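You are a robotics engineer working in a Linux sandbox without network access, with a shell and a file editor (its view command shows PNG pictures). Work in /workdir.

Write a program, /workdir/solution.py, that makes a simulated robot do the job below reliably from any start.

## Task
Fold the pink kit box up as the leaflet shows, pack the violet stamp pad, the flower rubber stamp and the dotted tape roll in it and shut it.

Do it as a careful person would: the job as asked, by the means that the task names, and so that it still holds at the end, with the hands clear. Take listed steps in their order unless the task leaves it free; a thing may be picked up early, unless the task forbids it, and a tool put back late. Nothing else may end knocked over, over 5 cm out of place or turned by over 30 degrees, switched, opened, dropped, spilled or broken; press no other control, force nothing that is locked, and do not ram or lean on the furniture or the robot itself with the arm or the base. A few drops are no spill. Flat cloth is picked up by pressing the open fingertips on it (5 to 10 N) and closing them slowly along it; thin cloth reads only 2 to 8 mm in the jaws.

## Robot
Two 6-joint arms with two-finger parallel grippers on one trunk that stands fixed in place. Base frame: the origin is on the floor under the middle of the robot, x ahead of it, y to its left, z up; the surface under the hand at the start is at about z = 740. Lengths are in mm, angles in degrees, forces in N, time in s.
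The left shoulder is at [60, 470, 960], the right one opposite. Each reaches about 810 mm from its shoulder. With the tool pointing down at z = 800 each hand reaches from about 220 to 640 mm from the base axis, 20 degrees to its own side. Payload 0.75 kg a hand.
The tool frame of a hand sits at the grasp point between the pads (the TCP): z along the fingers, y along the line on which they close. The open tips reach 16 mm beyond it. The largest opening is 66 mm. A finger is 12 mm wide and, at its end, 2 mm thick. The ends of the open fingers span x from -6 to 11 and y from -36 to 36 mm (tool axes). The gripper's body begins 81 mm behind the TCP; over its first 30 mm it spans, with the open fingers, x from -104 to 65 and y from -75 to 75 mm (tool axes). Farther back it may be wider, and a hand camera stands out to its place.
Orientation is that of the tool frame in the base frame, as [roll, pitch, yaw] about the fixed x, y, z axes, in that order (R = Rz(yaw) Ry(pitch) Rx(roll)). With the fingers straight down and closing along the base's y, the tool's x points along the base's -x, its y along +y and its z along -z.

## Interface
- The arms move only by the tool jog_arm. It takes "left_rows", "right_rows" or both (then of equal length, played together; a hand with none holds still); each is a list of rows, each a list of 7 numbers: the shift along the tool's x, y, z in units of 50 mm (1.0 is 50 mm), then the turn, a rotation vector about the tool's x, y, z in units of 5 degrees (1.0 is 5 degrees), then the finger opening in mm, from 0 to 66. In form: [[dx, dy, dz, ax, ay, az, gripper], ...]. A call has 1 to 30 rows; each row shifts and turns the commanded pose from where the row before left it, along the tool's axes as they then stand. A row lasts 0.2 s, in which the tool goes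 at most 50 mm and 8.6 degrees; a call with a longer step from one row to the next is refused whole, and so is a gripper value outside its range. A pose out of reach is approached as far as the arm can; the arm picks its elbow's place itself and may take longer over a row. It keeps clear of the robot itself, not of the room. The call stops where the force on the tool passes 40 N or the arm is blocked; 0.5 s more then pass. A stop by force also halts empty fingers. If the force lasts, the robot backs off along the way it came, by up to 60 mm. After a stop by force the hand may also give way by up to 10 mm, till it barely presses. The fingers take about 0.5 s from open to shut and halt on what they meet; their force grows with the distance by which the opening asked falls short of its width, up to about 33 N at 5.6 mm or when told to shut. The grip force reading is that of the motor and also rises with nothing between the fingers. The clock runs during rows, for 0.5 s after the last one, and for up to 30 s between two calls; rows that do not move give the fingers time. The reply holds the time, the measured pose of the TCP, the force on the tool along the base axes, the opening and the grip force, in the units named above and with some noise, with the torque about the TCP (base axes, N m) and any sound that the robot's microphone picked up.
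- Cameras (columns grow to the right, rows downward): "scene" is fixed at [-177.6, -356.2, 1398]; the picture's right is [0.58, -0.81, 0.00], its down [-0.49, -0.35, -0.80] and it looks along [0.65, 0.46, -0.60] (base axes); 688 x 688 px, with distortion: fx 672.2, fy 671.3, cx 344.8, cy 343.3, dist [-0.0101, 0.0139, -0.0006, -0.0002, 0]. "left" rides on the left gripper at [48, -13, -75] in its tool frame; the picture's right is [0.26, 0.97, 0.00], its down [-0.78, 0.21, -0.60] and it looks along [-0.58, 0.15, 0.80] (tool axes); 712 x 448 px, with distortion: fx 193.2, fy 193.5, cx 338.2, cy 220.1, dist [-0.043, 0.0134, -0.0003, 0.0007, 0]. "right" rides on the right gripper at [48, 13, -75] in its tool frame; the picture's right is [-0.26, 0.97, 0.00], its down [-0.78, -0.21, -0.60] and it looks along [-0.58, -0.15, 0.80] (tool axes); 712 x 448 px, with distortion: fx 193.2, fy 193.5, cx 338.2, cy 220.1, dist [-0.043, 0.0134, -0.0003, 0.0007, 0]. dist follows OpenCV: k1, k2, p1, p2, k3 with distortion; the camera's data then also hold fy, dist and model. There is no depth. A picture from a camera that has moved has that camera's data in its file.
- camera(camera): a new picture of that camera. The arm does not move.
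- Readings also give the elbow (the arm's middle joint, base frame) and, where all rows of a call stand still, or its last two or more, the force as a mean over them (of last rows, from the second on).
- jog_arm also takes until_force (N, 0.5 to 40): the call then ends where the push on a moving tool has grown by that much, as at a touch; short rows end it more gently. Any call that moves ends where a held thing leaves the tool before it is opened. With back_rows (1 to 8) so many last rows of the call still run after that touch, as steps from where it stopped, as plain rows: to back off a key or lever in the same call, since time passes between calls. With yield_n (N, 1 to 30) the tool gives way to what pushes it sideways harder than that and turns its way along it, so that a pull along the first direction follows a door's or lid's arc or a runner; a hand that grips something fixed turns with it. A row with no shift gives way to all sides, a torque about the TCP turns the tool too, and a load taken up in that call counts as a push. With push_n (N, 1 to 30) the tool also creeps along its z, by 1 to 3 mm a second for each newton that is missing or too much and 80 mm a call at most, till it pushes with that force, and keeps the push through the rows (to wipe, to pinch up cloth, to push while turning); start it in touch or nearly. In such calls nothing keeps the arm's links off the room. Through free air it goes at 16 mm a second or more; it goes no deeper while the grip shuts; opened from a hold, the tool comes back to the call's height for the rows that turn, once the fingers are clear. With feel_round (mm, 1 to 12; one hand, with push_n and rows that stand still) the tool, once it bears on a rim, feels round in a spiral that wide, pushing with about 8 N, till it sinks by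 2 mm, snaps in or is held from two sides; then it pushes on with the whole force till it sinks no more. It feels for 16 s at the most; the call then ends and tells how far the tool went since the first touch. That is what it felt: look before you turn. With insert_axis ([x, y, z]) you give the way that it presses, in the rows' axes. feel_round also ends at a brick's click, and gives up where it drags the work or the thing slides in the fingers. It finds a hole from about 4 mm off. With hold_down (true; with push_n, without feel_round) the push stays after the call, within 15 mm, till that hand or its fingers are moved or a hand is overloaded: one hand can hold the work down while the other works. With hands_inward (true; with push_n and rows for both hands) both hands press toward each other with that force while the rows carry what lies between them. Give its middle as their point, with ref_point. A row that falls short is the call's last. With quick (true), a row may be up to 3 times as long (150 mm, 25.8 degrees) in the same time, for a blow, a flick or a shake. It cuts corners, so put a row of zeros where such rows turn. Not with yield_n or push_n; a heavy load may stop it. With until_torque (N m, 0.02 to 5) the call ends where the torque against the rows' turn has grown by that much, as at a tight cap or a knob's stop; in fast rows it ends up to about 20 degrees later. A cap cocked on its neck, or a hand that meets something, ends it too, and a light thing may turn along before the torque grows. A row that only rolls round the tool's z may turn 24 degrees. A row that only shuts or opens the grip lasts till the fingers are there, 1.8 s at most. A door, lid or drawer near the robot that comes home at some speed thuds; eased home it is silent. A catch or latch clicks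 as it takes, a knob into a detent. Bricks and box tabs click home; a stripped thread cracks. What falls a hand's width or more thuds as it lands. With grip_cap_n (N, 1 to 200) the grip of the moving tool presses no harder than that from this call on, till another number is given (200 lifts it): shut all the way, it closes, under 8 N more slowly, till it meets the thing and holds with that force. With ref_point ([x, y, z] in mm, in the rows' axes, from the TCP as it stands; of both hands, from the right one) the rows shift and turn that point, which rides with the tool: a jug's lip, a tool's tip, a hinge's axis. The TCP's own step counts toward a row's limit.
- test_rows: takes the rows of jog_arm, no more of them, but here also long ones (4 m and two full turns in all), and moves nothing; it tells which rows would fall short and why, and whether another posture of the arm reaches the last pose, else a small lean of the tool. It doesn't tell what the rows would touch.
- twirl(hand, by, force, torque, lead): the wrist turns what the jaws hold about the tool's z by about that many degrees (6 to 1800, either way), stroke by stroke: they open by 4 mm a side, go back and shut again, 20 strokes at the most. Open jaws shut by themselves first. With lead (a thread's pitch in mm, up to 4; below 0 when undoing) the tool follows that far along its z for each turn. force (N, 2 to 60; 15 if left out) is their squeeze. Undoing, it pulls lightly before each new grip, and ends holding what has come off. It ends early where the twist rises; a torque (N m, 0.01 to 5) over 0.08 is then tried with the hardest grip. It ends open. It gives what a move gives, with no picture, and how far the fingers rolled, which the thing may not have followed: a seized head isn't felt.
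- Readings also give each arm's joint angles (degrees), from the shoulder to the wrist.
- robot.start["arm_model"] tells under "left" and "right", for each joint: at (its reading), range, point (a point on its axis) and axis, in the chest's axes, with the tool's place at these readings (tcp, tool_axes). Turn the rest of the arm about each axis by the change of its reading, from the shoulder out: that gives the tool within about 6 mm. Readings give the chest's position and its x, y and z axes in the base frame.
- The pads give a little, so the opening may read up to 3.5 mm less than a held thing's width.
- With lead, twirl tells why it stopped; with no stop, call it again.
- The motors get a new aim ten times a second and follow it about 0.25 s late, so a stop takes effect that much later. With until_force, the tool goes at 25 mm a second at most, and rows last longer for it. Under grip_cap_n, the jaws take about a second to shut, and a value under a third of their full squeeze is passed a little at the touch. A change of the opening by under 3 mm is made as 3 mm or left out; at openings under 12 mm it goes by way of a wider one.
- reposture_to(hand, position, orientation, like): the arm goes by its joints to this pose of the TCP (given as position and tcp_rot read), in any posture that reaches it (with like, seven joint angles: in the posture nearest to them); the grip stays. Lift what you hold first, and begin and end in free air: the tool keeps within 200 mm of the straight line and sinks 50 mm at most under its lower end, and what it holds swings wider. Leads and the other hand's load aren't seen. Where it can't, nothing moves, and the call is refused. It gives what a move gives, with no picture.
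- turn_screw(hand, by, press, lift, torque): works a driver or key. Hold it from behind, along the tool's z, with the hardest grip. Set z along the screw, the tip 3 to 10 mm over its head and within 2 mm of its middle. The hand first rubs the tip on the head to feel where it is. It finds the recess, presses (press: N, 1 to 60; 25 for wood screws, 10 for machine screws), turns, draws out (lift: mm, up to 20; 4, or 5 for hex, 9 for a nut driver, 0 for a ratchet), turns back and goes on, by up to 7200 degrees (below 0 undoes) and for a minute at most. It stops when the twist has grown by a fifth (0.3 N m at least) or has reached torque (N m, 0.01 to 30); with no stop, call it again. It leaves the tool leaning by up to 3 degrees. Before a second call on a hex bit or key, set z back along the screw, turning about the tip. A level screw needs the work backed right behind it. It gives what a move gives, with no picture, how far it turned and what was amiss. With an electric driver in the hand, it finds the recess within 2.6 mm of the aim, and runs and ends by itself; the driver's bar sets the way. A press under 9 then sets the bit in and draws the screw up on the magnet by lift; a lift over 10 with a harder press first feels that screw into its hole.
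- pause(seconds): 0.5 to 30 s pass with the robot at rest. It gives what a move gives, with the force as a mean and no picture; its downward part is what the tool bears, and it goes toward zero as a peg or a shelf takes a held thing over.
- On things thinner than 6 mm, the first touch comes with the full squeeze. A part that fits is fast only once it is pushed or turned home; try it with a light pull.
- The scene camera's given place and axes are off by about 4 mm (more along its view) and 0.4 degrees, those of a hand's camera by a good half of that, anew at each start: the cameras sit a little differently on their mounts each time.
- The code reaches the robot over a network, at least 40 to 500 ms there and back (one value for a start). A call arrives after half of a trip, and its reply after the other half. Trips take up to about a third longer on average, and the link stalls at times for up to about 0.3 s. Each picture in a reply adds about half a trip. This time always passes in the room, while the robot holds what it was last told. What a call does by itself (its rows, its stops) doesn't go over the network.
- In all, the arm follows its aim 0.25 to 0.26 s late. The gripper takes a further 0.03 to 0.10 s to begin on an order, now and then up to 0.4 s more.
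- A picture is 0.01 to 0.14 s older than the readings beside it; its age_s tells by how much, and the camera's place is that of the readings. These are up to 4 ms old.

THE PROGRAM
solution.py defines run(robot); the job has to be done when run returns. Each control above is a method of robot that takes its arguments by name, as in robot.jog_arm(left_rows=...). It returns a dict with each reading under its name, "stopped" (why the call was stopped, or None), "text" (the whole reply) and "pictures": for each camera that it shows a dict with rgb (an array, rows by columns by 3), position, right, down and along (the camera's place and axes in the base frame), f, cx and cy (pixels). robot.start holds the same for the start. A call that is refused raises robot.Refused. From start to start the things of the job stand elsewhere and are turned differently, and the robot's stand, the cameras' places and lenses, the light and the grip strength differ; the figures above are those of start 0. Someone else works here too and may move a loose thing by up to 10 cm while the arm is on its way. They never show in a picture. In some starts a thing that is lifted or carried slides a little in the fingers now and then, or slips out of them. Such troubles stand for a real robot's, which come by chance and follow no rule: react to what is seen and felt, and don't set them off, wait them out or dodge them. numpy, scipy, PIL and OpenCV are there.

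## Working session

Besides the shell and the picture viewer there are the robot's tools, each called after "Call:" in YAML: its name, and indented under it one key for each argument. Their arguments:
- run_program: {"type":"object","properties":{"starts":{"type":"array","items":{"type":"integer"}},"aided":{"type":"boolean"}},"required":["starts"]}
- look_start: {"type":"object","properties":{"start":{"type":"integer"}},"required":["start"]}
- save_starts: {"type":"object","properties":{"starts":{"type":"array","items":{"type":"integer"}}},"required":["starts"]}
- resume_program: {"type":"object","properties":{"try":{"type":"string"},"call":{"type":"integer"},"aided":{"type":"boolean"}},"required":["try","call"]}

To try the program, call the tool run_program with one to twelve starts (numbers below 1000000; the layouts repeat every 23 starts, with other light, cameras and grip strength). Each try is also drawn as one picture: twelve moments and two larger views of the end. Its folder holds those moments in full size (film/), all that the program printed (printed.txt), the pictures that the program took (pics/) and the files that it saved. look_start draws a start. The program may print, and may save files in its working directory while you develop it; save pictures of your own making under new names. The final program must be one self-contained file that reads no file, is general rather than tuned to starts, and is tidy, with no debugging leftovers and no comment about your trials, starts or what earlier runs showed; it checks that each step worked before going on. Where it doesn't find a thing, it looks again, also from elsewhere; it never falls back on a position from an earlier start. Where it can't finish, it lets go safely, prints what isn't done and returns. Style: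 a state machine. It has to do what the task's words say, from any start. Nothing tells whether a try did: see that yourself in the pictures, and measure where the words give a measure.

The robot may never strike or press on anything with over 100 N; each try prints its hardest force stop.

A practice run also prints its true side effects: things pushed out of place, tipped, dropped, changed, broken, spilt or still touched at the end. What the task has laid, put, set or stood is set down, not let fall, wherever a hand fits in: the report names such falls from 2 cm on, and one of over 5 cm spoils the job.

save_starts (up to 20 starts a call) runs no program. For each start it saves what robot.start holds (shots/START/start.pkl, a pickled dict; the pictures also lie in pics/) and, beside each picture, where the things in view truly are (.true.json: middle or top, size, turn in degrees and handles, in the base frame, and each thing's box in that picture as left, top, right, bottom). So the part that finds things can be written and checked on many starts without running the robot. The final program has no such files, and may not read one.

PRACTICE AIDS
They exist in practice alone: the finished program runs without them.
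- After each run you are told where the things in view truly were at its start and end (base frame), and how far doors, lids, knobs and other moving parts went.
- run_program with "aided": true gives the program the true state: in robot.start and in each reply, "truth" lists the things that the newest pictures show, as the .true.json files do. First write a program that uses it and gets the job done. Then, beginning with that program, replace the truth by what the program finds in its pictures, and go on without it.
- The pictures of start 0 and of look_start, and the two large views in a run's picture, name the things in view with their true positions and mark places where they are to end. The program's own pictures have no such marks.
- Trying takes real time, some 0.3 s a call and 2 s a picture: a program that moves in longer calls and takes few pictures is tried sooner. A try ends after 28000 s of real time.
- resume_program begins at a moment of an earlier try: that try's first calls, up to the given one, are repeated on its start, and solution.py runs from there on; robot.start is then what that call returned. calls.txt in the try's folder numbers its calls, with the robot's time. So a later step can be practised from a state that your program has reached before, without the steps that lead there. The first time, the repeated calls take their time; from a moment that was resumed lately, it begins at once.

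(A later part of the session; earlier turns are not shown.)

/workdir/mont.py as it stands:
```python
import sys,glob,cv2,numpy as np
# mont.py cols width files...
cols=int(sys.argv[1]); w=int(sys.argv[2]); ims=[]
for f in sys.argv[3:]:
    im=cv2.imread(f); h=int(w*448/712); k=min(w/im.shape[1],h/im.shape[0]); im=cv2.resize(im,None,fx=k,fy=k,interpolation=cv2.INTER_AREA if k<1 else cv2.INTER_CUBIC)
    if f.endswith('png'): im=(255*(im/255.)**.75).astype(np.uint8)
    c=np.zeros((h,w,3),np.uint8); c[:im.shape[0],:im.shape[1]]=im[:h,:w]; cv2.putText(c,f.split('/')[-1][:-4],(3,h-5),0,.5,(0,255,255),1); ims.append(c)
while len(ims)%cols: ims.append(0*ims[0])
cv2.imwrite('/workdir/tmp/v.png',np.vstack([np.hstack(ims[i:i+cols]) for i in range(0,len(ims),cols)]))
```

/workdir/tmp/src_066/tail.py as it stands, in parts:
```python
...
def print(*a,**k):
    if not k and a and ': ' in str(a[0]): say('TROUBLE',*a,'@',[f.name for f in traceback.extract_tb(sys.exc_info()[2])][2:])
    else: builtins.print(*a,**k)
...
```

```bash
cd /workdir; cat src/1_geometry.py src/3_rig.py
```

```text
"""Folds the pink kit box, packs the stamp pad, the stamp and the tape roll in it and shuts it.

A hinged model of the card is tracked with the hand cameras, together with the errors of the arms'
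joints. Card springs back, so each panel is bent past its place and then measured. The job is a state
machine (STATES, at the end): a state checks its own result, and after trouble the hands let go, the
box is found again and the state is tried anew. Lengths are in mm, forces in N, angles in degrees
(joints and the tracker's state in radians).
"""
import re
from collections import Counter
from itertools import product

import cv2
import numpy as np
from numpy import degrees as deg, radians as rad
from numpy.linalg import norm
from scipy.ndimage import distance_transform_edt, map_coordinates
from scipy.spatial.transform import Rotation


class Trouble(Exception):
    """A step has not worked."""


# ---------------------------------------------------------------- poses and arms

HANDS = ('left', 'right')
OTHER = {'left': 'right', 'right': 'left'}
ZERO = np.zeros(3)
DOWN = np.array([0, 0, -1.])
TABLE = 740.
TIP = 16.9                          # from the TCP to the fingertips
PAD = np.array([2.5, 0, TIP])       # the middle of the shut fingertips
UPPER_ARM, FOREARM, WRIST = np.array([59.55, 300.]), 300., 199.7
TOOL_AXES = np.array([[0, 0, 1.], [0, 1, 0], [-1, 0, 0]])


def turn(vector):
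    return cv2.Rodrigues(np.asarray(vector, float))[0]


def turn_of(R):
    return Rotation.from_matrix(R).as_rotvec()


def Rx(a):
    return turn([a, 0, 0])


def Ry(a):
    return turn([0, a, 0])


def Rz(a):
    return turn([0, 0, a])


def unit(v):
    return np.asarray(v, float) / (norm(v) + 1e-12)


def pose(R=np.eye(3), p=ZERO):
    T = np.eye(4)
    T[:3, :3], T[:3, 3] = R, p
    return T


def flat_pose(x, y, yaw, z):
    return pose(Rz(rad(yaw)), [x, y, z])


def yaw_of(T):
    return deg(np.arctan2(T[1, 0], T[0, 0]))


def inv(T):
    return pose(T[:3, :3].T, -T[:3, :3].T @ T[:3, 3])


def app(T, points):
    return np.asarray(points, float) @ T[:3, :3].T + T[:3, 3]


def up(T, height):
    return pose(p=[0, 0, height]) @ T


def at(R, place, point):
    """The pose with axes R that has the given point of the tool at the place."""
    return pose(R, np.asarray(place, float) - R @ np.asarray(point, float))


def between(A, B, t):
    return pose(A[:3, :3] @ turn(t * turn_of(A[:3, :3].T @ B[:3, :3])), A[:3, 3] + t * (B[:3, 3] - A[:3, 3]))


def fingers_down(closing):
    y = unit([closing[0], closing[1], 0])
    return np.stack([np.cross(y, DOWN), y, DOWN], 1)


def pointing(bearing, tilt, roll=0):
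    """Tool axes with the fingers tilted from straight down toward the bearing."""
    return Rz(rad(bearing)) @ Ry(rad(90 - tilt)) @ Rx(rad(roll)) @ TOOL_AXES


def lowest_tip(R, opening, side=0):
    """The lowest point of the fingertips, or of the one on the given side, in tool axes."""
    def lowest(values, axis):
        return values.mean() if abs(R[2, axis]) < .02 else values[np.argmin(values * R[2, axis])]
    ys = np.array([side] if side else [-1, 1]) * opening / 2
    return np.array([lowest(np.array([-6., 11]), 0), lowest(ys, 1), TIP])


def shoulder(hand):
    return np.array([60., 470. if hand == 'left' else -470., 960.])


def bearing(hand, place):
    return deg(np.arctan2(place[1] - shoulder(hand)[1], place[0] - shoulder(hand)[0]))


def chain(hand, q):
    """The tool's pose, and a point and the axis of each joint."""
    s = -1 if hand == 'left' else 1
    start, R0 = shoulder(hand), Rz(s * q[0])
    R1 = R0 @ Ry(q[1])
    elbow, R2 = start + R1 @ [UPPER_ARM[0], 0, UPPER_ARM[1]], R1 @ Ry(q[2] - np.pi / 2)
    wrist, R3 = elbow + R2[:, 0] * FOREARM, R2 @ Rx(s * q[3])
    R4 = R3 @ Ry(q[4])
    T = pose(R4 @ Rx(s * q[5]) @ TOOL_AXES, wrist + R4[:, 0] * WRIST)
    axes = [[0, 0, s], R0[:, 1], R0[:, 1], s * R2[:, 0], R3[:, 1], s * R4[:, 0]]
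    return T, np.array([start, start, elbow, wrist, wrist, wrist]), np.array(axes)


def fk(hand, q):
    return chain(hand, q)[0]


def ik(hand, T):
    """The joints for a pose, with the elbow up and the wrist bent down; None out of reach."""
    s = -1 if hand == 'left' else 1
    w = T[:3, 3] - T[:3, 2] * WRIST - shoulder(hand)
    out, upper = np.hypot(w[0], w[1]), norm(UPPER_ARM)
    cosine = (upper ** 2 + w @ w - FOREARM ** 2) / (2 * upper * norm(w))
    if abs(cosine) >= 1:
        return None
    rise = np.arctan2(w[2], out) + np.arccos(cosine)
    dip = np.arctan2(upper * np.sin(rise) - w[2], out - upper * np.cos(rise))
    yaw, lift = np.arctan2(w[1], w[0]), np.arctan2(UPPER_ARM[1], UPPER_ARM[0]) - rise
    M = (Rz(yaw) @ Ry(dip)).T @ T[:3, :3] @ TOOL_AXES.T
    return np.array([s * yaw, lift, dip - lift + np.pi / 2, s * np.arctan2(M[1, 0], -M[2, 0]),
                     np.arccos(np.clip(M[0, 0], -1, 1)), s * np.arctan2(M[0, 1], M[0, 2])])


def read_pose(reading, hand):
    R = Rotation.from_euler('xyz', reading[hand + '_tcp_rot'], degrees=True).as_matrix()
    return pose(R, reading[hand + '_position'])


def read_joints(reading, hand):
    return rad(np.array(reading[hand + '_joint angles'])[[0, 1, 3, 4, 5, 6]])


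# ---------------------------------------------------------------- the card

def mirrored(outline):
    return [(-x, y) for x, y in outline[::-1]]


HALF = 1.4                          # half the card's thickness
SIDE = [(91.5, -68.3), (141, -68.3), (141, 68.3), (91.5, 68.3)]
BACK_EAR = [(95, 68.3), (139, 68.3), (139, 105.5), (128.7, 125), (95, 125)]
FRONT_EAR = [(95, -68.3), (95, -128.8), (129, -128.8), (139, -108), (139, -68.3)]
WING = [(87, 127.3), (96, 129.3), (105.3, 135.6), (116, 148.7), (128, 172), (128, 231), (87, 247.5)]
TAB = [(33, -174.8), (35, -177.8), (66, -177.8), (68, -174.8), (86, -174.8), (88.5, -127.3)]
# name: parent, a point and the axis of the crease, outline; as they lie in the flat blank, front at -y
PANELS = {
    'base': (None, None, None, [(-91.5, -71.5), (91.5, -71.5), (91.5, 71.5), (-91.5, 71.5)]),
    'right side': ('base', (91.5, 0), (0, -1), SIDE),
    'left side': ('base', (-91.5, 0), (0, 1), mirrored(SIDE)),
    'right back ear': ('right side', (0, 68.3), (1, 0), BACK_EAR),
    'left back ear': ('left side', (0, 68.3), (1, 0), mirrored(BACK_EAR)),
    'right front ear': ('right side', (0, -68.3), (-1, 0), FRONT_EAR),
    'left front ear': ('left side', (0, -68.3), (-1, 0), mirrored(FRONT_EAR)),
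    'front wall': ('base', (0, -71.5), (-1, 0), [(-92, -120.7), (92, -120.7), (92, -71.5), (-92, -71.5)]),
    'wall top': ('front wall', (0, -120.7), (-1, 0),
                 [(-88.5, -127.3), (88.5, -127.3), (88.5, -120.7), (-88.5, -120.7)]),
    'inner wall': ('wall top', (0, -127.3), (-1, 0), mirrored(TAB) + TAB),
    'back wall': ('base', (0, 71.5), (1, 0), [(-92, 71.5), (92, 71.5), (92, 120.7), (-92, 120.7)]),
    'lid': ('back wall', (0, 120.7), (1, 0), [(-87.8, 120.7), (87.8, 120.7), (87.8, 254.1), (-87.8, 254.1)]),
    'right wing': ('lid', (87, 0), (0, -1), WING),
    'left wing': ('lid', (-87, 0), (0, 1), mirrored(WING)),
    'flap': ('lid', (0, 253.3), (1, 0), [(-82.4, 253.3), (82.4, 253.3), (70.4, 294.3), (-70.4, 294.3)]),
}
NAMES = list(PANELS)
HINGES = NAMES[1:]
DEPTH = {'right side': 49.5, 'left side': 49.5, 'right wing': 41, 'left wing': 41, 'flap': 41, 'wall top': 54.1}
KEEPS = .6                          # the share of a bend that a crease keeps
WALL, LID = 49.2, 133.              # height of the front and back walls, length of the lid


def panel_poses(box, angles):
    poses = {'base': box}
    for name in HINGES:
        parent, point, axis, _ = PANELS[name]
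        R, p = turn(np.array([*axis, 0.]) * rad(angles.get(name, 0))), np.array([*point, 0.])
        poses[name] = poses[parent] @ pose(R, p - R @ p)
    return poses


def crease(poses, name):
    """Axes on a crease: x toward the panel as it lies flat, y along the crease, z off its parent."""
    parent, point, axis, _ = PANELS[name]
    axis = np.array([*axis, 0.])
    return poses[parent] @ pose(np.stack([np.cross(-DOWN, axis), -axis, -DOWN], 1), [*point, 0])


def radial(angle):
    """In a crease's axes: the way along a panel that stands at the angle, and the way it folds."""
    c, s = np.cos(rad(angle)), np.sin(rad(angle))
    return np.array([c, 0, s]), np.array([-s, 0, c])


def lineage(name):
    return [] if name == 'base' else lineage(PANELS[name][0]) + [name]


def subdivided(outline, parts=5):
    a = np.array(outline, float)
    t = np.arange(parts)[None, :, None] / parts
    points = (a[:, None] * (1 - t) + np.roll(a, -1, 0)[:, None] * t).reshape(-1, 2)
    return np.c_[points, np.zeros(len(points))]


RIMS = {name: subdivided(PANELS[name][3]) for name in NAMES}


def outlines(poses):
    return [app(poses[name], RIMS[name]) for name in NAMES]


def inside(outline, xy):
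    a = np.array(outline, float)
    b, x, y = np.roll(a, -1, 0), xy[:, 0:1], xy[:, 1:2]
    with np.errstate(all='ignore'):
        left = x < a[:, 0] + (y - a[:, 1]) * (b[:, 0] - a[:, 0]) / (b[:, 1] - a[:, 1])
    return (((a[:, 1] > y) != (b[:, 1] > y)) & left).sum(1) % 2 == 1


def hidden(poses, eye, points):
    """Whether the rays from the eye through the points meet any panel."""
    met = np.zeros(len(points), bool)
    for name in NAMES:
        back = inv(poses[name])
        e, p = app(back, eye), app(back, points)
        t = e[2] / np.where(np.abs(e[2] - p[:, 2]) < 1e-9, 1e-9, e[2] - p[:, 2])
        met |= (t > 0) & inside(PANELS[name][3], (e + t[:, None] * (p - e))[:, :2])
    return met


# ---------------------------------------------------------------- driving the soft arms

STIFFNESS = np.array([73, 276, 260, 62, 100, 60.])      # of the joints, N m per radian
PARK = {'left': pose(pointing(-20, 0), [280, 400, 1020]), 'right': pose(pointing(20, 0), [280, -400, 1020])}
FULL_GRIP = 200


def lead(q, way):
    """How far the command has to lead joints that move the given ways, for friction and sag."""
    out = UPPER_ARM[0] * np.cos(q[1]) + UPPER_ARM[1] * np.sin(q[1])
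    friction = np.array([.22, .36 + .0017 * abs(out), .48, .13, .13, .13])
    return rad(friction * way + [0, -.1 - .0007 * out, -.07, 0, 0, 0])


class Arm:
    """What an arm was last told: the commanded pose, and the joints, grip and push that were meant."""

    def __init__(self, hand, reading):
        self.hand, self.grip = hand, float(np.clip(reading[hand + '_gripper_width'], 0, 66))
        self.start_over(reading)

    def start_over(self, reading):
        self.command, self.goal, self.push = read_pose(reading, self.hand), self.joints(reading), ZERO
        self.pull, self.way, self.run = self.goal, np.zeros(6), np.zeros(6)

    def joints(self, reading):
        coarse, fine = read_joints(reading, self.hand), ik(self.hand, read_pose(reading, self.hand))
        return fine if fine is not None and np.abs(fine - coarse).max() < .005 else coarse

    def command_for(self, q, push):
        """The pose to ask for so that the arm gets to q and its fingertips push with the given force."""
        T, points, axes = chain(self.hand, q)
        pull = q + np.cross(axes, app(T, [0, 0, 16]) - points) @ push / 1000 / STIFFNESS
        moved = np.abs(pull - self.pull) > rad(.04)
        way = np.where(moved, np.sign(pull - self.pull), self.way)
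        self.run = np.where(way == self.way, self.run, 0) + np.abs(pull - self.pull) * moved
        self.way, self.pull = way, np.where(moved, pull, self.pull)
        return fk(self.hand, pull + lead(q, way))

    def learn(self, reading):
        """After a move through free air: puts the joints' miss down to our record of the command."""
        miss = self.goal - self.joints(reading)
        if np.abs(miss[[3, 5]]).max() > rad(.8):
            miss[[3, 5]] = miss[[3, 5]].sum() / 2 * np.cos(self.goal[4])
        miss = .8 * np.where(self.run > rad(.1), miss, 0)
        self.command = self.command @ inv(fk(self.hand, self.goal)) @ fk(self.hand, self.goal - miss)
        self.pull = self.pull - miss


class Rig:
    """The robot and all that is known of the scene. Poses here are true ones, not the arms' readings."""

    def __init__(self, robot):
        self.robot, self.reading, self.tracker = robot, robot.start, Tracker()
        self.arms = {hand: Arm(hand, robot.start) for hand in HANDS}
        self.gains = {hand: np.ones(3) for hand in HANDS}
        self.table, self.items = None, kit_items()
        self.clicks, self.holder = 0, None

    def now(self, hand):
        return self.tracker.true_pose(hand, read_joints(self.reading, hand), read_pose(self.reading, hand))

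    def aim(self, hand):
        return fk(hand, self.arms[hand].goal + self.tracker.offsets(hand))

    def miss(self, hand):
        return app(self.now(hand), PAD) - app(self.aim(hand), PAD)

    def opening(self, hand):
        return self.reading[hand + '_gripper_width']

    def pressing(self, hand):
        return self.arms[hand].push.any()

    def parked(self, hand):
        return bool(norm(self.aim(hand)[:3, 3] - PARK[hand][:3, 3]) < 40)

    def angle(self, name):
        return self.tracker.angles()[name]

    def joints(self, hand, T):
        q = ik(hand, T)
        if q is None or q[4] < rad(6):
            raise Trouble(f'a place is out of the {hand} hand\'s reach')
        return q - self.tracker.offsets(hand)

    def play(self, tracks, free=False, restarts=4, **options):
        """Runs tracks (hand: rows of joints, grip and push) of the same length together."""
        steps, last = [], {hand: self.arms[hand].command for hand in tracks}
        for i in range(len(next(iter(tracks.values())))):
            new = {hand: self.arms[hand].command_for(track[i][0], track[i][2]) for hand, track in tracks.items()}
            moves = [inv(last[hand]) @ new[hand] for hand in tracks]
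            parts = 1 + int(max(max(norm(D[:3, 3]) / 49, deg(norm(turn_of(D[:3, :3]))) / 8.4) for D in moves))
            steps += [(i, {hand: between(last[hand], new[hand], (j + 1) / parts) for hand in tracks})
                      for j in range(parts)]
            last = new
        for first in range(0, len(steps), 30):
            batch, rows = steps[first:first + 30], {hand + '_rows': [] for hand in tracks}
            for (i, step), hand in product(batch, tracks):
                arm = self.arms[hand]
                D = inv(arm.command) @ step[hand]
                arm.command, (arm.goal, arm.grip, arm.push) = step[hand], tracks[hand][i]
                rows[hand + '_rows'].append(np.r_[D[:3, 3] / 50, deg(turn_of(D[:3, :3])) / 5, arm.grip].tolist())
            self.take(self.robot.jog_arm(**rows, **options))
            for hand in tracks:
                if hand + ' hand out of reach' in self.reading['text']:
                    self.arms[hand].command = read_pose(self.reading, hand)
            why = self.reading['stopped']
            if why:                 # a stop puts both arms' commands where the hands are
                held = {hand: (arm.goal, arm.grip, arm.push) for hand, arm in self.arms.items() if self.pressing(hand)}
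                for arm in self.arms.values():
                    arm.start_over(self.reading)
                if 'left the tool' not in why or not restarts:
                    raise Trouble('a move was stopped')
                row = re.search(r'row (\d+)', why)
                i = batch[min(int(row.group(1)), len(batch)) - 1 if row else -1][0]
                rest = {hand: track[i:] for hand, track in tracks.items()}
                still = {hand: [row] * len(next(iter(rest.values()))) for hand, row in held.items()}
                return self.play({**still, **rest}, free, restarts - 1, **options)
        for hand in tracks:
            astray = norm(self.miss(hand)) > 35
            if (norm(self.reading[hand + '_ft_force']) < 20 if astray else free) and not self.pressing(hand):
                self.arms[hand].learn(self.reading)
            if astray:
                raise Trouble(f'the {hand} hand is held back')

    def take(self, reading):
        self.reading = reading
        self.clicks += sum(line.count('click') for line in reading['text'].splitlines() if line.startswith('heard'))

    def follow(self, hand, path, **options):
        """Runs a path: rows of pose, grip and push."""
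        self.play({hand: [(self.joints(hand, T), grip, push) for T, grip, push in path]}, **options)

    def go(self, hand, *goals, grip=None, push=ZERO, step=15, **options):
        """Goes in straight lines through the poses, easing into the last."""
        poses, A = [], self.aim(hand)
        for k, B in enumerate(goals):
            length = norm(A[:3, 3] - B[:3, 3])
            n = int(np.ceil(max(length / step, deg(norm(turn_of(A[:3, :3].T @ B[:3, :3]))) / 6, 1)))
            shares = list(np.arange(1, n + 1) / n)
            if k == len(goals) - 1 and length / n > 5:
                shares.insert(-1, 1 - .3 / n)
            poses += [between(A, B, t) for t in shares]
            A = B
        self.follow(hand, [(T, self.arms[hand].grip if grip is None else grip, push) for T in poses], **options)

    def jaws(self, hand, grip, rows=3, cap=FULL_GRIP):
        self.follow(hand, [(self.aim(hand), grip, ZERO)] * rows, grip_cap_n=cap)

    def swing(self, hand, T, grip=None):
        """A track to the pose that is straight in the joints."""
        arm, q = self.arms[hand], self.joints(hand, T)
        n = max(1, int(np.ceil((np.abs(q - arm.goal) / rad([3, 3, 3, 6, 6, 7])).max())))
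        return [(arm.goal + (q - arm.goal) * t / n, arm.grip if grip is None else grip, ZERO)
                for t in [*range(1, n), n - .4, n - .1, n]]

    def settle(self, hand, tries=2):
        arm = self.arms[hand]
        for _ in range(tries):
            if norm(self.miss(hand)) > .7:
                arm.pull, arm.run = arm.joints(self.reading), np.zeros(6)
                self.play({hand: [(arm.goal, arm.grip, arm.push)]}, free=True)

    def wait(self, seconds):
        self.take(self.robot.pause(seconds=seconds))

    def snap(self, hand):
        """A new picture. Exposure wavers, so where it is washed out, the best of several."""
        pictures = []
        while len(pictures) < 12 and all(washed_out(picture) > .21 for picture in pictures):
            pictures.append(self.robot.camera(camera=hand)['pictures'][hand])
        return View(hand, min(pictures, key=washed_out), self.reading, self.gains[hand], self.parked(OTHER[hand]))

    def see(self, hand, slide=1.5):
        """Corrects the box's place from where the hand is."""
        self.tracker.loosen(slide)
        view = self.snap(hand)
        if not self.tracker.update(view) and self.tracker.has_moved(view):
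            raise Trouble('the box is not where it was')


# ---------------------------------------------------------------- choosing poses

def hand_balls(hand, opening):
    """Balls (x, y, z, radius) that fill the hand's body and then its fingers, in tool axes."""
    camera = -15 if hand == 'left' else 15
    balls = [(x, y, z, 12) for x in (-13, 18) for y in (-63, -32, 0, 32, 63) for z in (-93, -105)]
    balls += [(55, camera, -86, 15), (38, camera, -98, 10)] + [(0, 0, z, 32) for z in (-135, -165, -200)]
    balls += [(x, y, z, 15) for x in (-45, -68, -89) for y in (-11, 11) for z in (-107, -127)]
    finger = ((-11, 17, -45, 12), (9, 17, -45, 12), (0, 20, -68, 14), (-5, 11, -20, 8), (7, 11, -20, 8))
    balls += [(x, side * (opening / 2 + y), z, r) for side in (-1, 1) for x, y, z, r in finger]
    return np.array(balls, float)


def arm_balls(hand, q, opening):
    """Balls that fill the hand and the forearm; the last 15 are the fingers' and the forearm's."""
    (T, points, _), balls = chain(hand, q), hand_balls(hand, opening)
    forearm = [[*(points[3] + t * (points[2] - points[3])), 36] for t in (.15, .35, .55, .8, 1)]
    return np.r_[np.c_[app(T, balls[:, :3]), balls[:, 3]], forearm]


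def arm_now(rig, hand):
    return arm_balls(hand, read_joints(rig.reading, hand) + rig.tracker.offsets(hand), rig.opening(hand))


def swept(rig, hand, path):
    return np.concatenate([arm_balls(hand, rig.joints(hand, T) + rig.tracker.offsets(hand), opening)
                           for T, opening, *_ in path])


def gap(A, B):
    return (norm(A[:, None, :3] - B[None, :, :3], axis=2) - A[:, None, 3] - B[None, :, 3]).min()


def card_gap(poses, balls):
    gaps = []
    for name, T in poses.items():
        p = app(inv(T), balls[:, :3])
        beyond = np.maximum(np.maximum(RIMS[name].min(0) - p, p - RIMS[name].max(0)), 0)
        gaps.append((norm(beyond, axis=1) - balls[:, 3]).min() - HALF)
    return min(gaps)


def room_gap(rig, balls):
    """The least distance to the table, the robot's stand and the leaflet, which leans away."""
    x, z, r = balls[:, 0], balls[:, 2], balls[:, 3]
    gaps = np.minimum(z - TABLE, np.hypot(np.maximum(x - 178, 0), np.maximum(z - 835, 0)))
    if rig.table:
        gaps = np.minimum(gaps, plan_value(rig.table.to_leaflet, balls[:, :2]) + .25 * (z - TABLE))
    return (gaps - r).min()


def comfort(q):
    """1 or more well away from the joints' limits and a straight wrist or elbow; 0 at the least that works."""
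    d = deg(q)
    return min((d[4] - 13) / 14, (122 - d[4]) / 10, (d[2] - 28) / 22, (170 - d[2]) / 10, (68 - d[1]) / 8,
               (125 - abs(d[3])) / 25, (168 - abs(d[5])) / 15)


def rate(rig, hand, path, avoid=None, fingers_clear=False):
    """Rates rows of pose, opening and panels to keep off (or None): about 1 if easy, under 0 if not to be done."""
    marks = []
    for T, opening, panels in path:
        q = ik(hand, T)
        if q is None:
            return -9
        marks.append(comfort(q - rig.tracker.offsets(hand) * [1, 1, 1, 0, 1, 0]))
        if marks[-1] < 0:
            return marks[-1] - 1
        balls = arm_balls(hand, q, opening)
        marks.append((room_gap(rig, balls) - 1) / 8)
        if panels:
            marks.append((card_gap(panels, balls if fingers_clear else balls[:-15]) - 3) / 12)
        if avoid is not None:
            marks.append((gap(balls, avoid) - 4) / 20)
    return min(min(marks), 1) + .02 * min(np.mean(marks), 3)


def choose(options, rating, cost, purpose):
    """The option with the best rating less its cost."""
    best, top, mark = None, -np.inf, -9
    for option in sorted(options, key=lambda o: cost(*o)):
        if 1.06 - cost(*option) <= top:
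            break
        value = rating(*option)
        if value - cost(*option) > top:
            best, top, mark = option, value - cost(*option), value
    if mark < -.6:
        raise Trouble('there is no way to ' + purpose)
    return best


# ---------------------------------------------------------------- plain moves and looks

def above_all(rig, hand, T):
    """The pose, raised if need be to the height at which a hand travels, and then drawn in to stay in reach."""
    top = max(850, 50 + max(points[:, 2].max() for points in outlines(rig.tracker.poses())))
    if T[2, 3] > top - 1:
        return T
    high = up(T, top - T[2, 3])
    x, y, z = app(high, [0, 0, -WRIST]) - shoulder(hand)
    return pose(p=np.array([x, y, 0]) * min(np.sqrt(580 ** 2 - z ** 2) / np.hypot(x, y) - 1, 0)) @ high


def rise(rig, hand):
    high = above_all(rig, hand, rig.aim(hand))
    if high[2, 3] > rig.aim(hand)[2, 3]:
        rig.go(hand, high, step=25)


def park(rig, *hands):
    for hand in hands:
        if not rig.parked(hand):
            rise(rig, hand)
            rig.play({hand: rig.swing(hand, PARK[hand])}, free=True)


def travel(rig, hand, T, grip):
    """Goes over the top of the box to the pose; an idle other hand makes way."""
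    rise(rig, hand)
    high, other = above_all(rig, hand, T), arm_now(rig, OTHER[hand])
    way = [q + rig.tracker.offsets(hand) for q, _, _ in rig.swing(hand, high) + rig.swing(hand, T)[-1:]]
    if not rig.pressing(OTHER[hand]) and min(gap(arm_balls(hand, q, 66), other) for q in way) < 60:
        park(rig, OTHER[hand])
    rig.play({hand: rig.swing(hand, high, grip)}, free=True)
    if high[2, 3] > T[2, 3]:
        rig.go(hand, T, step=25, free=True)


def touch(rig, hand, R, place, tip, force):
    """Comes down on the place until the tip stalls, and presses; gives how much higher the tip stands."""
    goal = at(R, place, tip)
    rig.go(hand, up(goal, 3), step=6)
    height = app(rig.now(hand), tip)[2] - place[2]
    for depth in np.arange(1, -10, -2.):
        rig.go(hand, up(goal, depth))
        before, height = height, app(rig.now(hand), tip)[2] - place[2]
        if before - height < .7 and height - depth > 1.2:
            rig.go(hand, up(goal, height), push=DOWN * force)
            return height
    raise Trouble('a fingertip found nothing to press on')


def hold(rig, hand, spots, path, panels=None, force=24):
    """Presses the box down on one of the spots (panel, x, y), clear of the other hand's path."""
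    avoid, poses, grip = swept(rig, OTHER[hand], path), rig.tracker.poses(), 12

    def contact(k, toward, tilt, roll):
        R = pointing(toward, tilt) @ Rz(rad(roll))
        return R, app(poses[spots[k][0]], [*spots[k][1:], HALF]), lowest_tip(R, grip)

    def rating(*option):
        T = at(*contact(*option))
        return rate(rig, hand, [(T, grip, panels or poses), (T, grip, poses), (up(T, 60), grip, None)], avoid)
    bearings = np.arange(0, 121, 30) * (-1 if hand == 'left' else 1)
    option = choose(product(range(len(spots)), bearings, (10, 20, 30, 40), (0, 180)), rating,
                    lambda k, toward, tilt, roll: tilt / 300 + k / 100, 'hold the box down')
    travel(rig, hand, up(at(*contact(*option)), 12), grip)
    rig.holder = hand
    touch(rig, hand, *contact(*option), force)


def unhold(rig, hand, height=20):
    T = rig.aim(hand)
    rig.go(hand, T)
    rig.go(hand, up(T, height), step=8)


def look_down(rig, hand, target, across, distance):
    """A picture of the target from above, with its long side along the given direction."""
    b, poses = rad(bearing(hand, target)), rig.tracker.poses()
    avoid = arm_now(rig, OTHER[hand]) if rig.pressing(OTHER[hand]) else None

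    def vantage(tilt, flip, twist, farther):
        R = turn(rad(tilt) * np.array([np.sin(b), -np.cos(b), 0])) @ fingers_down(Rz(rad(flip + twist)) @ across)
        return at(R, target, np.array([48, 0, -75]) + (distance + farther) * np.array([-.14, 0, .99]))
    option = choose(product((0, 10, 20, 30, 40), (0, 180), (0, -25, 25), (0, 40, 80, -40)),
                    lambda *o: rate(rig, hand, [(up(vantage(*o), dz), 66, poses) for dz in (0, -15)], avoid, True),
                    lambda tilt, flip, twist, farther: tilt / 120 + abs(twist) / 150 + abs(farther) / 250, 'look')
    travel(rig, hand, vantage(*option), 66)
    return rig.snap(hand)


def inspect(rig, hand, spots, axis, distance, hinges=None):
    """Looks down on spots of the blank, finds the box again and measures the hinges (name: range)."""
    tracker, hinges = rig.tracker, hinges or {}
    for attempt in range(3):
        box = tracker.box()
        views = [look_down(rig, hand, app(box, [*spot, 0]), box[:3, axis], distance + 50 * attempt) for spot in spots]
        before = tracker.x.copy(), tracker.P.copy()
        tracker.match(views, hinges)
        if any([tracker.update(view) for view in views]):
            return views[0]
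        tracker.x, tracker.P = before
        if attempt and not rig.pressing(OTHER[hand]):
            find_box(rig, hand, hinges)
    raise Trouble('the box does not look as it should')


def find_box(rig, hand, hinges=None, fingers=False):
    """Searches the table for the box, from one place after another."""
    tracker = rig.tracker
    x, y = np.clip(tracker.box()[:2, 3], [350, -100], [450, 150])
    for dx, dy in (0, 40), (70, 0), (-60, 0), (0, -100), (0, 150):
        view = look_down(rig, hand, np.array([x + dx, y + dy, TABLE]), [0, 1, 0], 350)
        before = tracker.x.copy(), tracker.P.copy()
        tracker.search(view)
        tracker.match([view], hinges or {})
        tracker.loosen(10)
        if tracker.update(view, fingers) and view.fit > .65:
            return view
        tracker.x, tracker.P = before
    raise Trouble('the box is not to be found')
```

```bash
cd /workdir; P=runs/066_start108/pics; python3 mont.py 3 620 $P/434_right.png $P/461_right.png $P/470_right.png $P/490_right.png $P/492_right.png $P/528_right.png $P/530_right.png $P/566_right.png $P/569_right.png; sed -n 425,500p runs/066_start108/calls.txt | tr '\n' ';'
```

```text
425 1089.5 s jog_arm;426 1091.6 s jog_arm;427 1092.9 s jog_arm;428 1094.2 s jog_arm;429 1096.0 s jog_arm;430 1098.5 s jog_arm;431 1099.7 s jog_arm;432 1101.8 s jog_arm;433 1104.2 s jog_arm;434 1105.6 s jog_arm;435 1110.9 s jog_arm;436 1112.1 s jog_arm;437 1114.0 s jog_arm;438 1114.3 s camera;439 1117.2 s jog_arm;440 1117.5 s camera;441 1125.2 s jog_arm;442 1126.6 s jog_arm;443 1126.8 s camera;444 1129.2 s jog_arm;445 1130.5 s jog_arm;446 1131.5 s jog_arm;447 1133.8 s jog_arm;448 1135.0 s jog_arm;449 1135.2 s camera;450 1137.3 s jog_arm;451 1140.1 s jog_arm;452 1142.4 s jog_arm;453 1144.5 s jog_arm;454 1146.5 s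 jog_arm;455 1147.4 s jog_arm;456 1149.6 s jog_arm;457 1152.2 s jog_arm;458 1153.1 s jog_arm;459 1155.3 s jog_arm;460 1157.4 s jog_arm;461 1159.4 s jog_arm;462 1163.5 s jog_arm;463 1165.7 s jog_arm;464 1166.8 s jog_arm;465 1168.2 s jog_arm;466 1169.9 s jog_arm;467 1172.5 s jog_arm;468 1173.6 s jog_arm;469 1175.8 s jog_arm;470 1178.1 s jog_arm;471 1179.5 s jog_arm;472 1184.8 s jog_arm;473 1186.0 s jog_arm;474 1187.9 s jog_arm;475 1188.2 s camera;476 1191.1 s jog_arm;477 1191.3 s camera;478 1198.9 s jog_arm;479 1200.3 s jog_arm;480 1200.5 s camera;481 1202.9 s jog_arm;482 1204.3 s jog_arm;483 1205.3 s jog_arm;484 1207.7 s jog_arm;485 1208.8 s jog_arm;486 1209.0 s camera;487 1211.2 s jog_arm;488 1213.9 s jog_arm;489 1216.1 s jog_arm;490 1218.2 s jog_arm;491 1220.2 s jog_arm;492 1221.2 s jog_arm;493 1223.3 s jog_arm;494 1226.1 s jog_arm;495 1227.0 s jog_arm;496 1229.7 s jog_arm;497 1231.9 s jog_arm;498 1233.9 s jog_arm;499 1238.0 s jog_arm;500 1240.2 s jog_arm;
```

View /workdir/tmp/v.png

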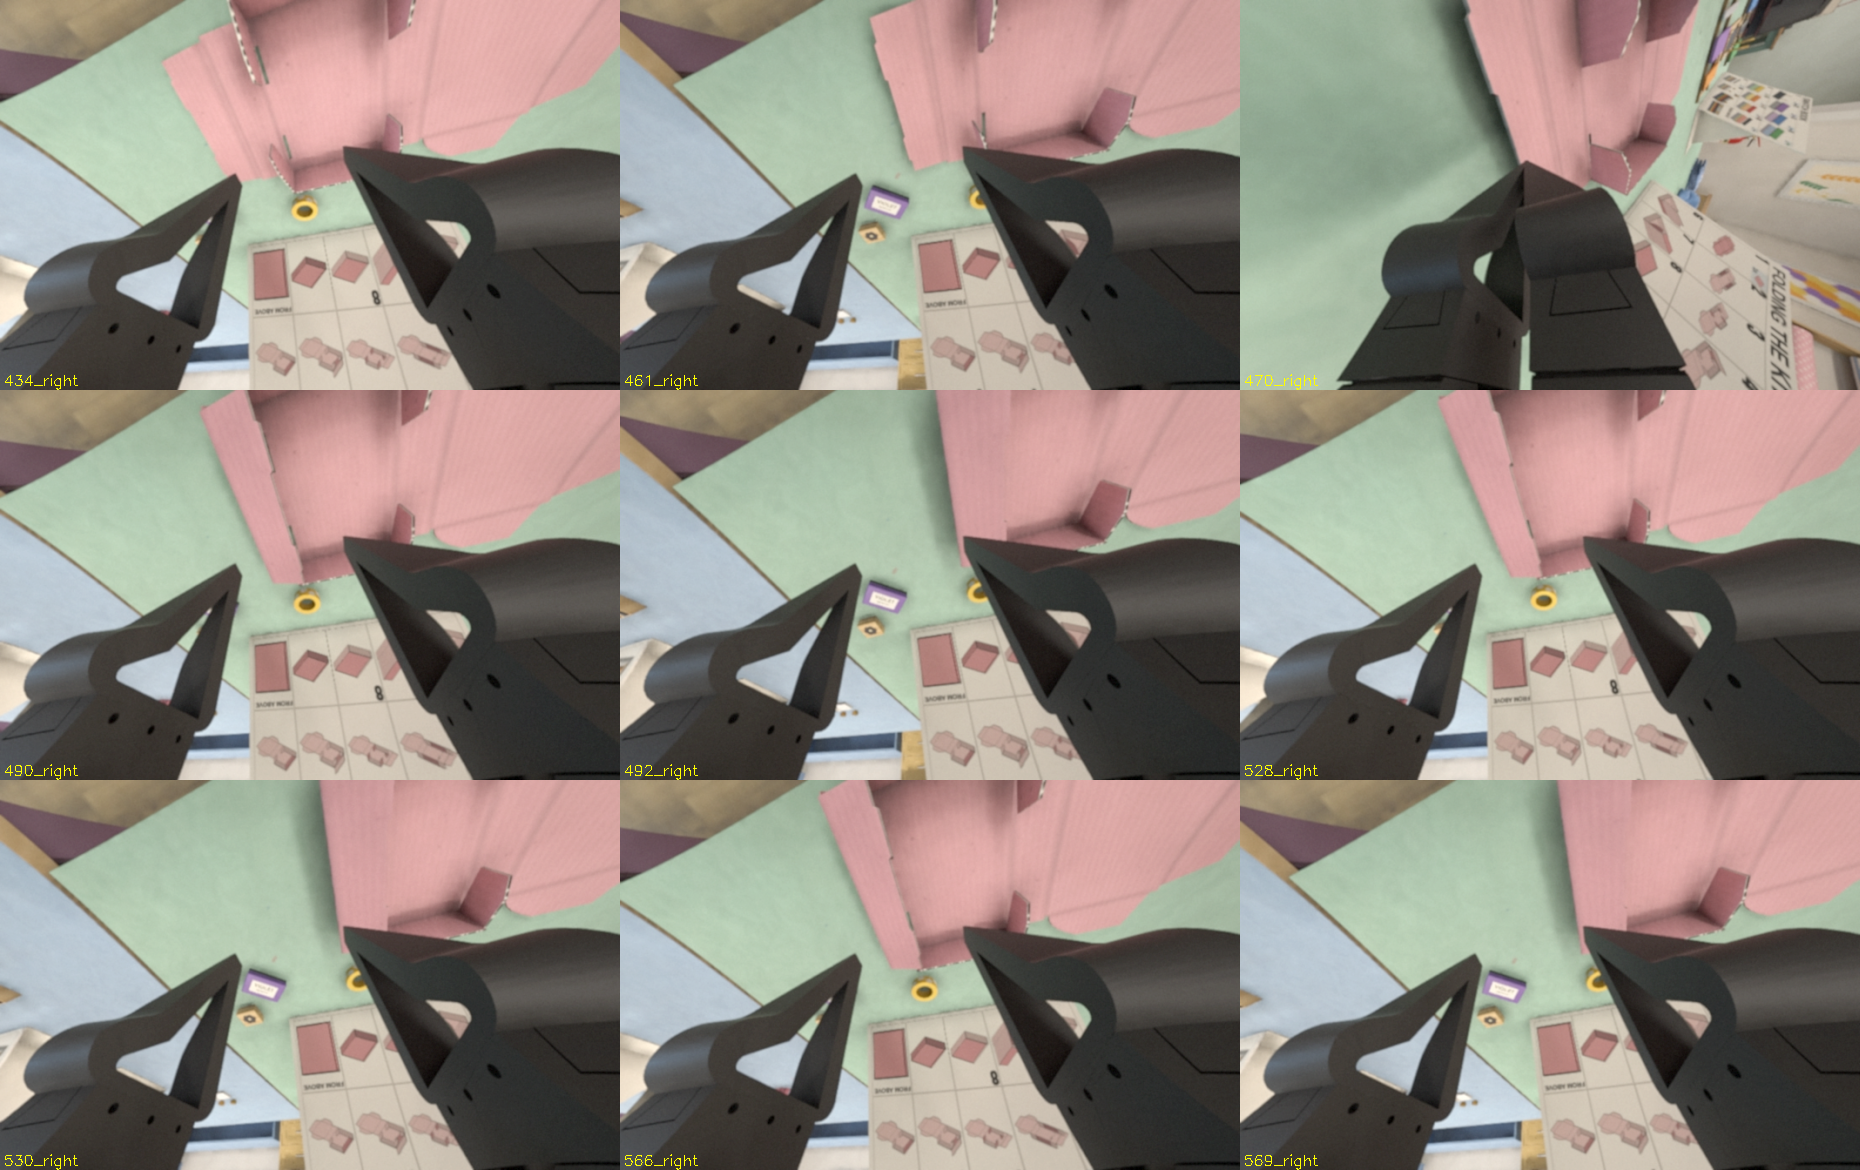

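```bash
cd /workdir; cat build.py; python3 build.py "until=fold the left wing" "x=PLAYP=[('roll_front+lock_front+pry','front wall,wall top,inner wall,front ear')]; MAXC=560"; tail -3 solution.py
```

```text
import sys,glob
# build.py final | build.py [until=STATE] [resume=RUN:CALL,...] [probe=fn+fn,key,key] [x=python]
s=''.join(open(f).read() for f in sorted(glob.glob('/workdir/src/[0-9]_*.py'))); open('/workdir/tmp/prog.py','w').write(s)
o=dict(a.split('=',1) for a in sys.argv[1:] if '=' in a)
if 'final' not in sys.argv:
    r=o.get('resume'); p=o.get('probe'); s+=open('/workdir/src/tail.py').read()+f"UNTIL={o.get('until')!r}; RESUME={[e.split(':') for e in r.split(',')] if r else None!r}; PROBE={p and p.split(',')!r}\n"+o.get('x','')+'\n'
open('/workdir/solution.py','w').write(s); compile(s,'solution.py','exec'); print(len(s.splitlines()),'lines')
2119 lines
    finally: pickle.dump(LOG,open('log.pkl','wb'))
UNTIL='fold the left wing'; RESUME=None; PROBE=None
PLAYP=[('roll_front+lock_front+pry','front wall,wall top,inner wall,front ear')]; MAXC=560
```

Call:
run_program:
  starts: [108]
  aided: true

```text
start 108: the program ran to its end; ended at 1157 s after 483 calls; force stops 0; side effects: none; picture: runs/067_start108/film.png
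truly, at the start (base frame, mm): pink kit box middle [395.0, 46.0, 741.0], turned 10.0 degrees; violet stamp pad middle [396.0, -212.0, 748.0], turned 149.0 degrees; pink kit box inside top [394.0, 48.0, 743.0], turned 10.0 degrees; flower rubber stamp middle [362.0, -319.0, 749.0], turned 25.0 degrees; dotted tape roll middle [560.0, -146.0, 749.0], turned -110.0 degrees; pink kit box left side middle [280.0, 25.0, 741.0], turned to -0.0 degrees (shut 90.0, open 0.0); pink kit box back wall middle [377.0, 141.0, 741.0], turned to -0.0 degrees (shut 90.0, open 0.0); pink kit box left back ear middle [263.0, 119.0, 741.0], turned to 0.0 degrees (shut 90.0, open 0.0); pink kit box front wall middle [412.0, -49.0, 741.0], turned to -0.0 degrees (shut 90.0, open 0.0); pink kit box left front ear middle [298.0, -71.0, 741.0], turned to -0.0 degrees (shut 90.0, open 0.0); pink kit box wall top middle [417.0, -76.0, 741.0], turned to -0.0 degrees (shut 90.0, open 0.0); pink kit box right side middle [509.0, 67.0, 741.0], turned to 0.0 degrees (shut 90.0, open 0.0); pink kit box inner wall middle [422.0, -103.0, 741.0], turned to -0.0 degrees (shut 90.0, open 0.0); pink kit box right back ear middle [491.0, 161.0, 741.0], turned to 0.0 degrees (shut 90.0, open 0.0); pink kit box lid middle [361.0, 230.0, 741.0], turned to -0.0 degrees (shut 90.0, open 0.0); pink kit box left lid wing middle [257.0, 214.0, 741.0], turned to 0.0 degrees (shut 90.0, open 0.0)
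truly, at the end (base frame, mm): pink kit box middle [392.0, -57.0, 742.0], turned -4.0 degrees; violet stamp pad middle [520.0, -310.0, 748.0], turned 46.0 degrees; pink kit box inside top [393.0, -56.0, 743.0], turned -4.0 degrees; flower rubber stamp middle [585.0, -373.0, 749.0], turned -89.0 degrees; dotted tape roll middle [560.0, -146.0, 749.0], turned -110.0 degrees; red swatch pad middle [345.0, 530.0, 752.0], turned -90.0 degrees; spine bar middle [401.0, 530.0, 751.0], turned -90.0 degrees; purple swatch pad middle [469.0, 530.0, 752.0], turned -90.0 degrees; slatted paper rest middle [460.0, 530.0, 744.0], turned -90.0 degrees; pink kit box lid flap middle [414.0, 215.0, 742.0], turned to 0.1 degrees (shut 90.0, open 0.0); pink kit box wall top middle [387.0, -126.0, 791.0], turned to 80.3 degrees (shut 90.0, open 0.0); pink kit box left lid wing middle [302.0, 141.0, 742.0], turned to 0.1 degrees (shut 90.0, open 0.0); pink kit box left front ear middle [325.0, -121.0, 766.0], turned to 89.6 degrees (shut 90.0, open 0.0); pink kit box front wall middle [387.0, -129.0, 766.0], turned to 89.5 degrees (shut 90.0, open 0.0); pink kit box inner wall middle [387.0, -122.0, 768.0], turned to 98.7 degrees (shut 90.0, open 0.0); orange swatch pad middle [547.0, 530.0, 752.0], turned -90.0 degrees
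truly, parts that move: pink kit box left side turns from 90 (shut) to 0 (open) degrees: -0 at the start, -0 to 136.5 on the way, 90 at the end; pink kit box back wall turns from 90 (shut) to 0 (open) degrees: -0 at the start, -0.8 to 0.7 on the way, -0 at the end; pink kit box left back ear turns from 90 (shut) to 0 (open) degrees: 0 at the start, -4.1 to 147.2 on the way, 87.6 at the end; pink kit box front wall turns from 90 (shut) to 0 (open) degrees: -0 at the start, -0.1 to 90.6 on the way, 89.5 at the end; pink kit box left front ear turns from 90 (shut) to 0 (open) degrees: -0 at the start, -4.1 to 146.6 on the way, 89.6 at the end; pink kit box wall top turns from 90 (shut) to 0 (open) degrees: -0 at the start, -0.1 to 97.4 on the way, 80.3 at the end; pink kit box right side turns from 90 (shut) to 0 (open) degrees: 0 at the start, 0 to 138.4 on the way, 88.7 at the end; pink kit box inner wall turns from 90 (shut) to 0 (open) degrees: -0 at the start, -0 to 108.6 on the way, 98.7 at the end
```

```bash
cd /workdir; awk '/== fold the front/{f=1} f' runs/067_start108/dev.txt | cut -c1-140; cat runs/066_start108/printed.txt | head; python3 - <<'E'
import re
a=[l.split() for l in open('runs/066_start108/calls.txt')]; b=[l.split() for l in open('runs/067_start108/calls.txt')]
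print(len(a),len(b))
E
```

```text
398 == fold the front 1014
402  insp [391, -62, -4]  wt -3/-0.0
407  Q pry fw=0 iw=0 lfe=88 rfe=76 wt=-0 [392, -65] r:F[-1, -1, 3]m[0, 0, -1]
416  Q pry fw=-0 iw=2 lfe=88 rfe=76 wt=2 [393, -66] r:F[-5, -7, 23]m[0, 0, 0]
418  Q pry fw=-0 iw=9 lfe=88 rfe=76 wt=10 [393, -66] r:F[-7, -9, 26]m[0, 0, 0]
420  Q pry fw=-0 iw=15 lfe=88 rfe=76 wt=17 [393, -66] r:F[-6, -9, 26]m[1, 0, -1]
422  Q pry fw=-0 iw=18 lfe=88 rfe=76 wt=27 [393, -66] r:F[-6, -10, 26]m[1, 0, -1]
425  Q pry fw=-0 iw=5 lfe=88 rfe=76 wt=11 [393, -64] r:F[6, 8, -4]m[-1, 1, -2]
427  Q pry fw=-0 iw=5 lfe=87 rfe=76 wt=11 [394, -59] r:F[0, -1, -4]m[1, 1, 2]
427  pry
432  insp [392, -54, -4]  wt 12/11.0
437  Q roll_front fw=-0 iw=5 lfe=87 rfe=76 wt=11 [394, -59] l:F[-5, 8, 3]m[0, 0, 1]
439  Q roll_front fw=-0 iw=5 lfe=87 rfe=76 wt=11 [389, -60] l:F[-6, 9, 5]m[-4, -2, 1]
441  Q roll_front fw=0 iw=5 lfe=87 rfe=76 wt=11 [390, -61] l:F[0, -3, 19]m[-4, -2, 1]
446  Q roll_front fw=-0 iw=5 lfe=87 rfe=76 wt=11 [390, -61] r:F[-4, -1, 5]m[0, 1, 0]
449  Q roll_front fw=91 iw=40 lfe=92 rfe=94 wt=82 [393, -55] r:F[-4, -5, 6]m[-1, -5, -4]
451  Q roll_front fw=88 iw=42 lfe=90 rfe=90 wt=97 [393, -55] r:F[-3, -4, 6]m[-1, 0, -1]
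453  Q lock_front fw=89 iw=61 lfe=90 rfe=90 wt=97 [393, -56] r:F[3, 6, 1]m[-1, 3, 3]
455  Q lock_front fw=90 iw=109 lfe=90 rfe=90 wt=72 [392, -57] r:F[7, 11, -6]m[-3, 2, -3]
457  Q lock_front fw=90 iw=107 lfe=90 rfe=90 wt=73 [392, -58] r:F[-2, -1, 17]m[-3, 2, 1]
459  Q lock_front fw=90 iw=105 lfe=90 rfe=90 wt=75 [392, -58] l:F[0, 0, -6]m[-1, 0, 1]
461  Q lock_front fw=90 iw=104 lfe=90 rfe=90 wt=77 [392, -58] l:F[0, -3, -5]m[-1, -2, 2]
463  Q lock_front fw=90 iw=102 lfe=90 rfe=90 wt=78 [392, -58] l:F[0, 0, -6]m[-2, 0, -1]
464 heard: click, click
465  Q lock_front fw=90 iw=100 lfe=90 rfe=90 wt=81 [392, -58] r:F[-1, 1, 26]m[-3, 2, 0]
467  Q lock_front fw=90 iw=100 lfe=90 rfe=90 wt=81 [392, -57] r:F[6, 4, -4]m[0, 0, 0]
469  Q lock_front fw=90 iw=99 lfe=90 rfe=90 wt=80 [392, -57] r:F[3, 3, -4]m[0, 1, 0]
471  Q lock_front fw=90 iw=99 lfe=90 rfe=90 wt=80 [392, -57] r:F[0, 0, -5]m[-2, -3, -4]
478 fit right 0.69
478 fit right 0.56
478  insp [394, -54, -3]  fw 88/89.5 iw 50/98.7
482  insp [392, -56, -3] (392.0, -57.0, -4.0)
483 == fold the left wing  1157
fold the front: the inner wall is not down
fold the front: the inner wall is not down
fold the front: the inner wall is not down
fold the front: the inner wall is not down
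fold the front: the inner wall is not down
fold the front: the inner wall is not down
fold the front: the inner wall is not down
Not done: fold the front, fold the left wing, fold the right wing, fold the flap, raise the back wall, pack the items, shut the lid
1168 483
```

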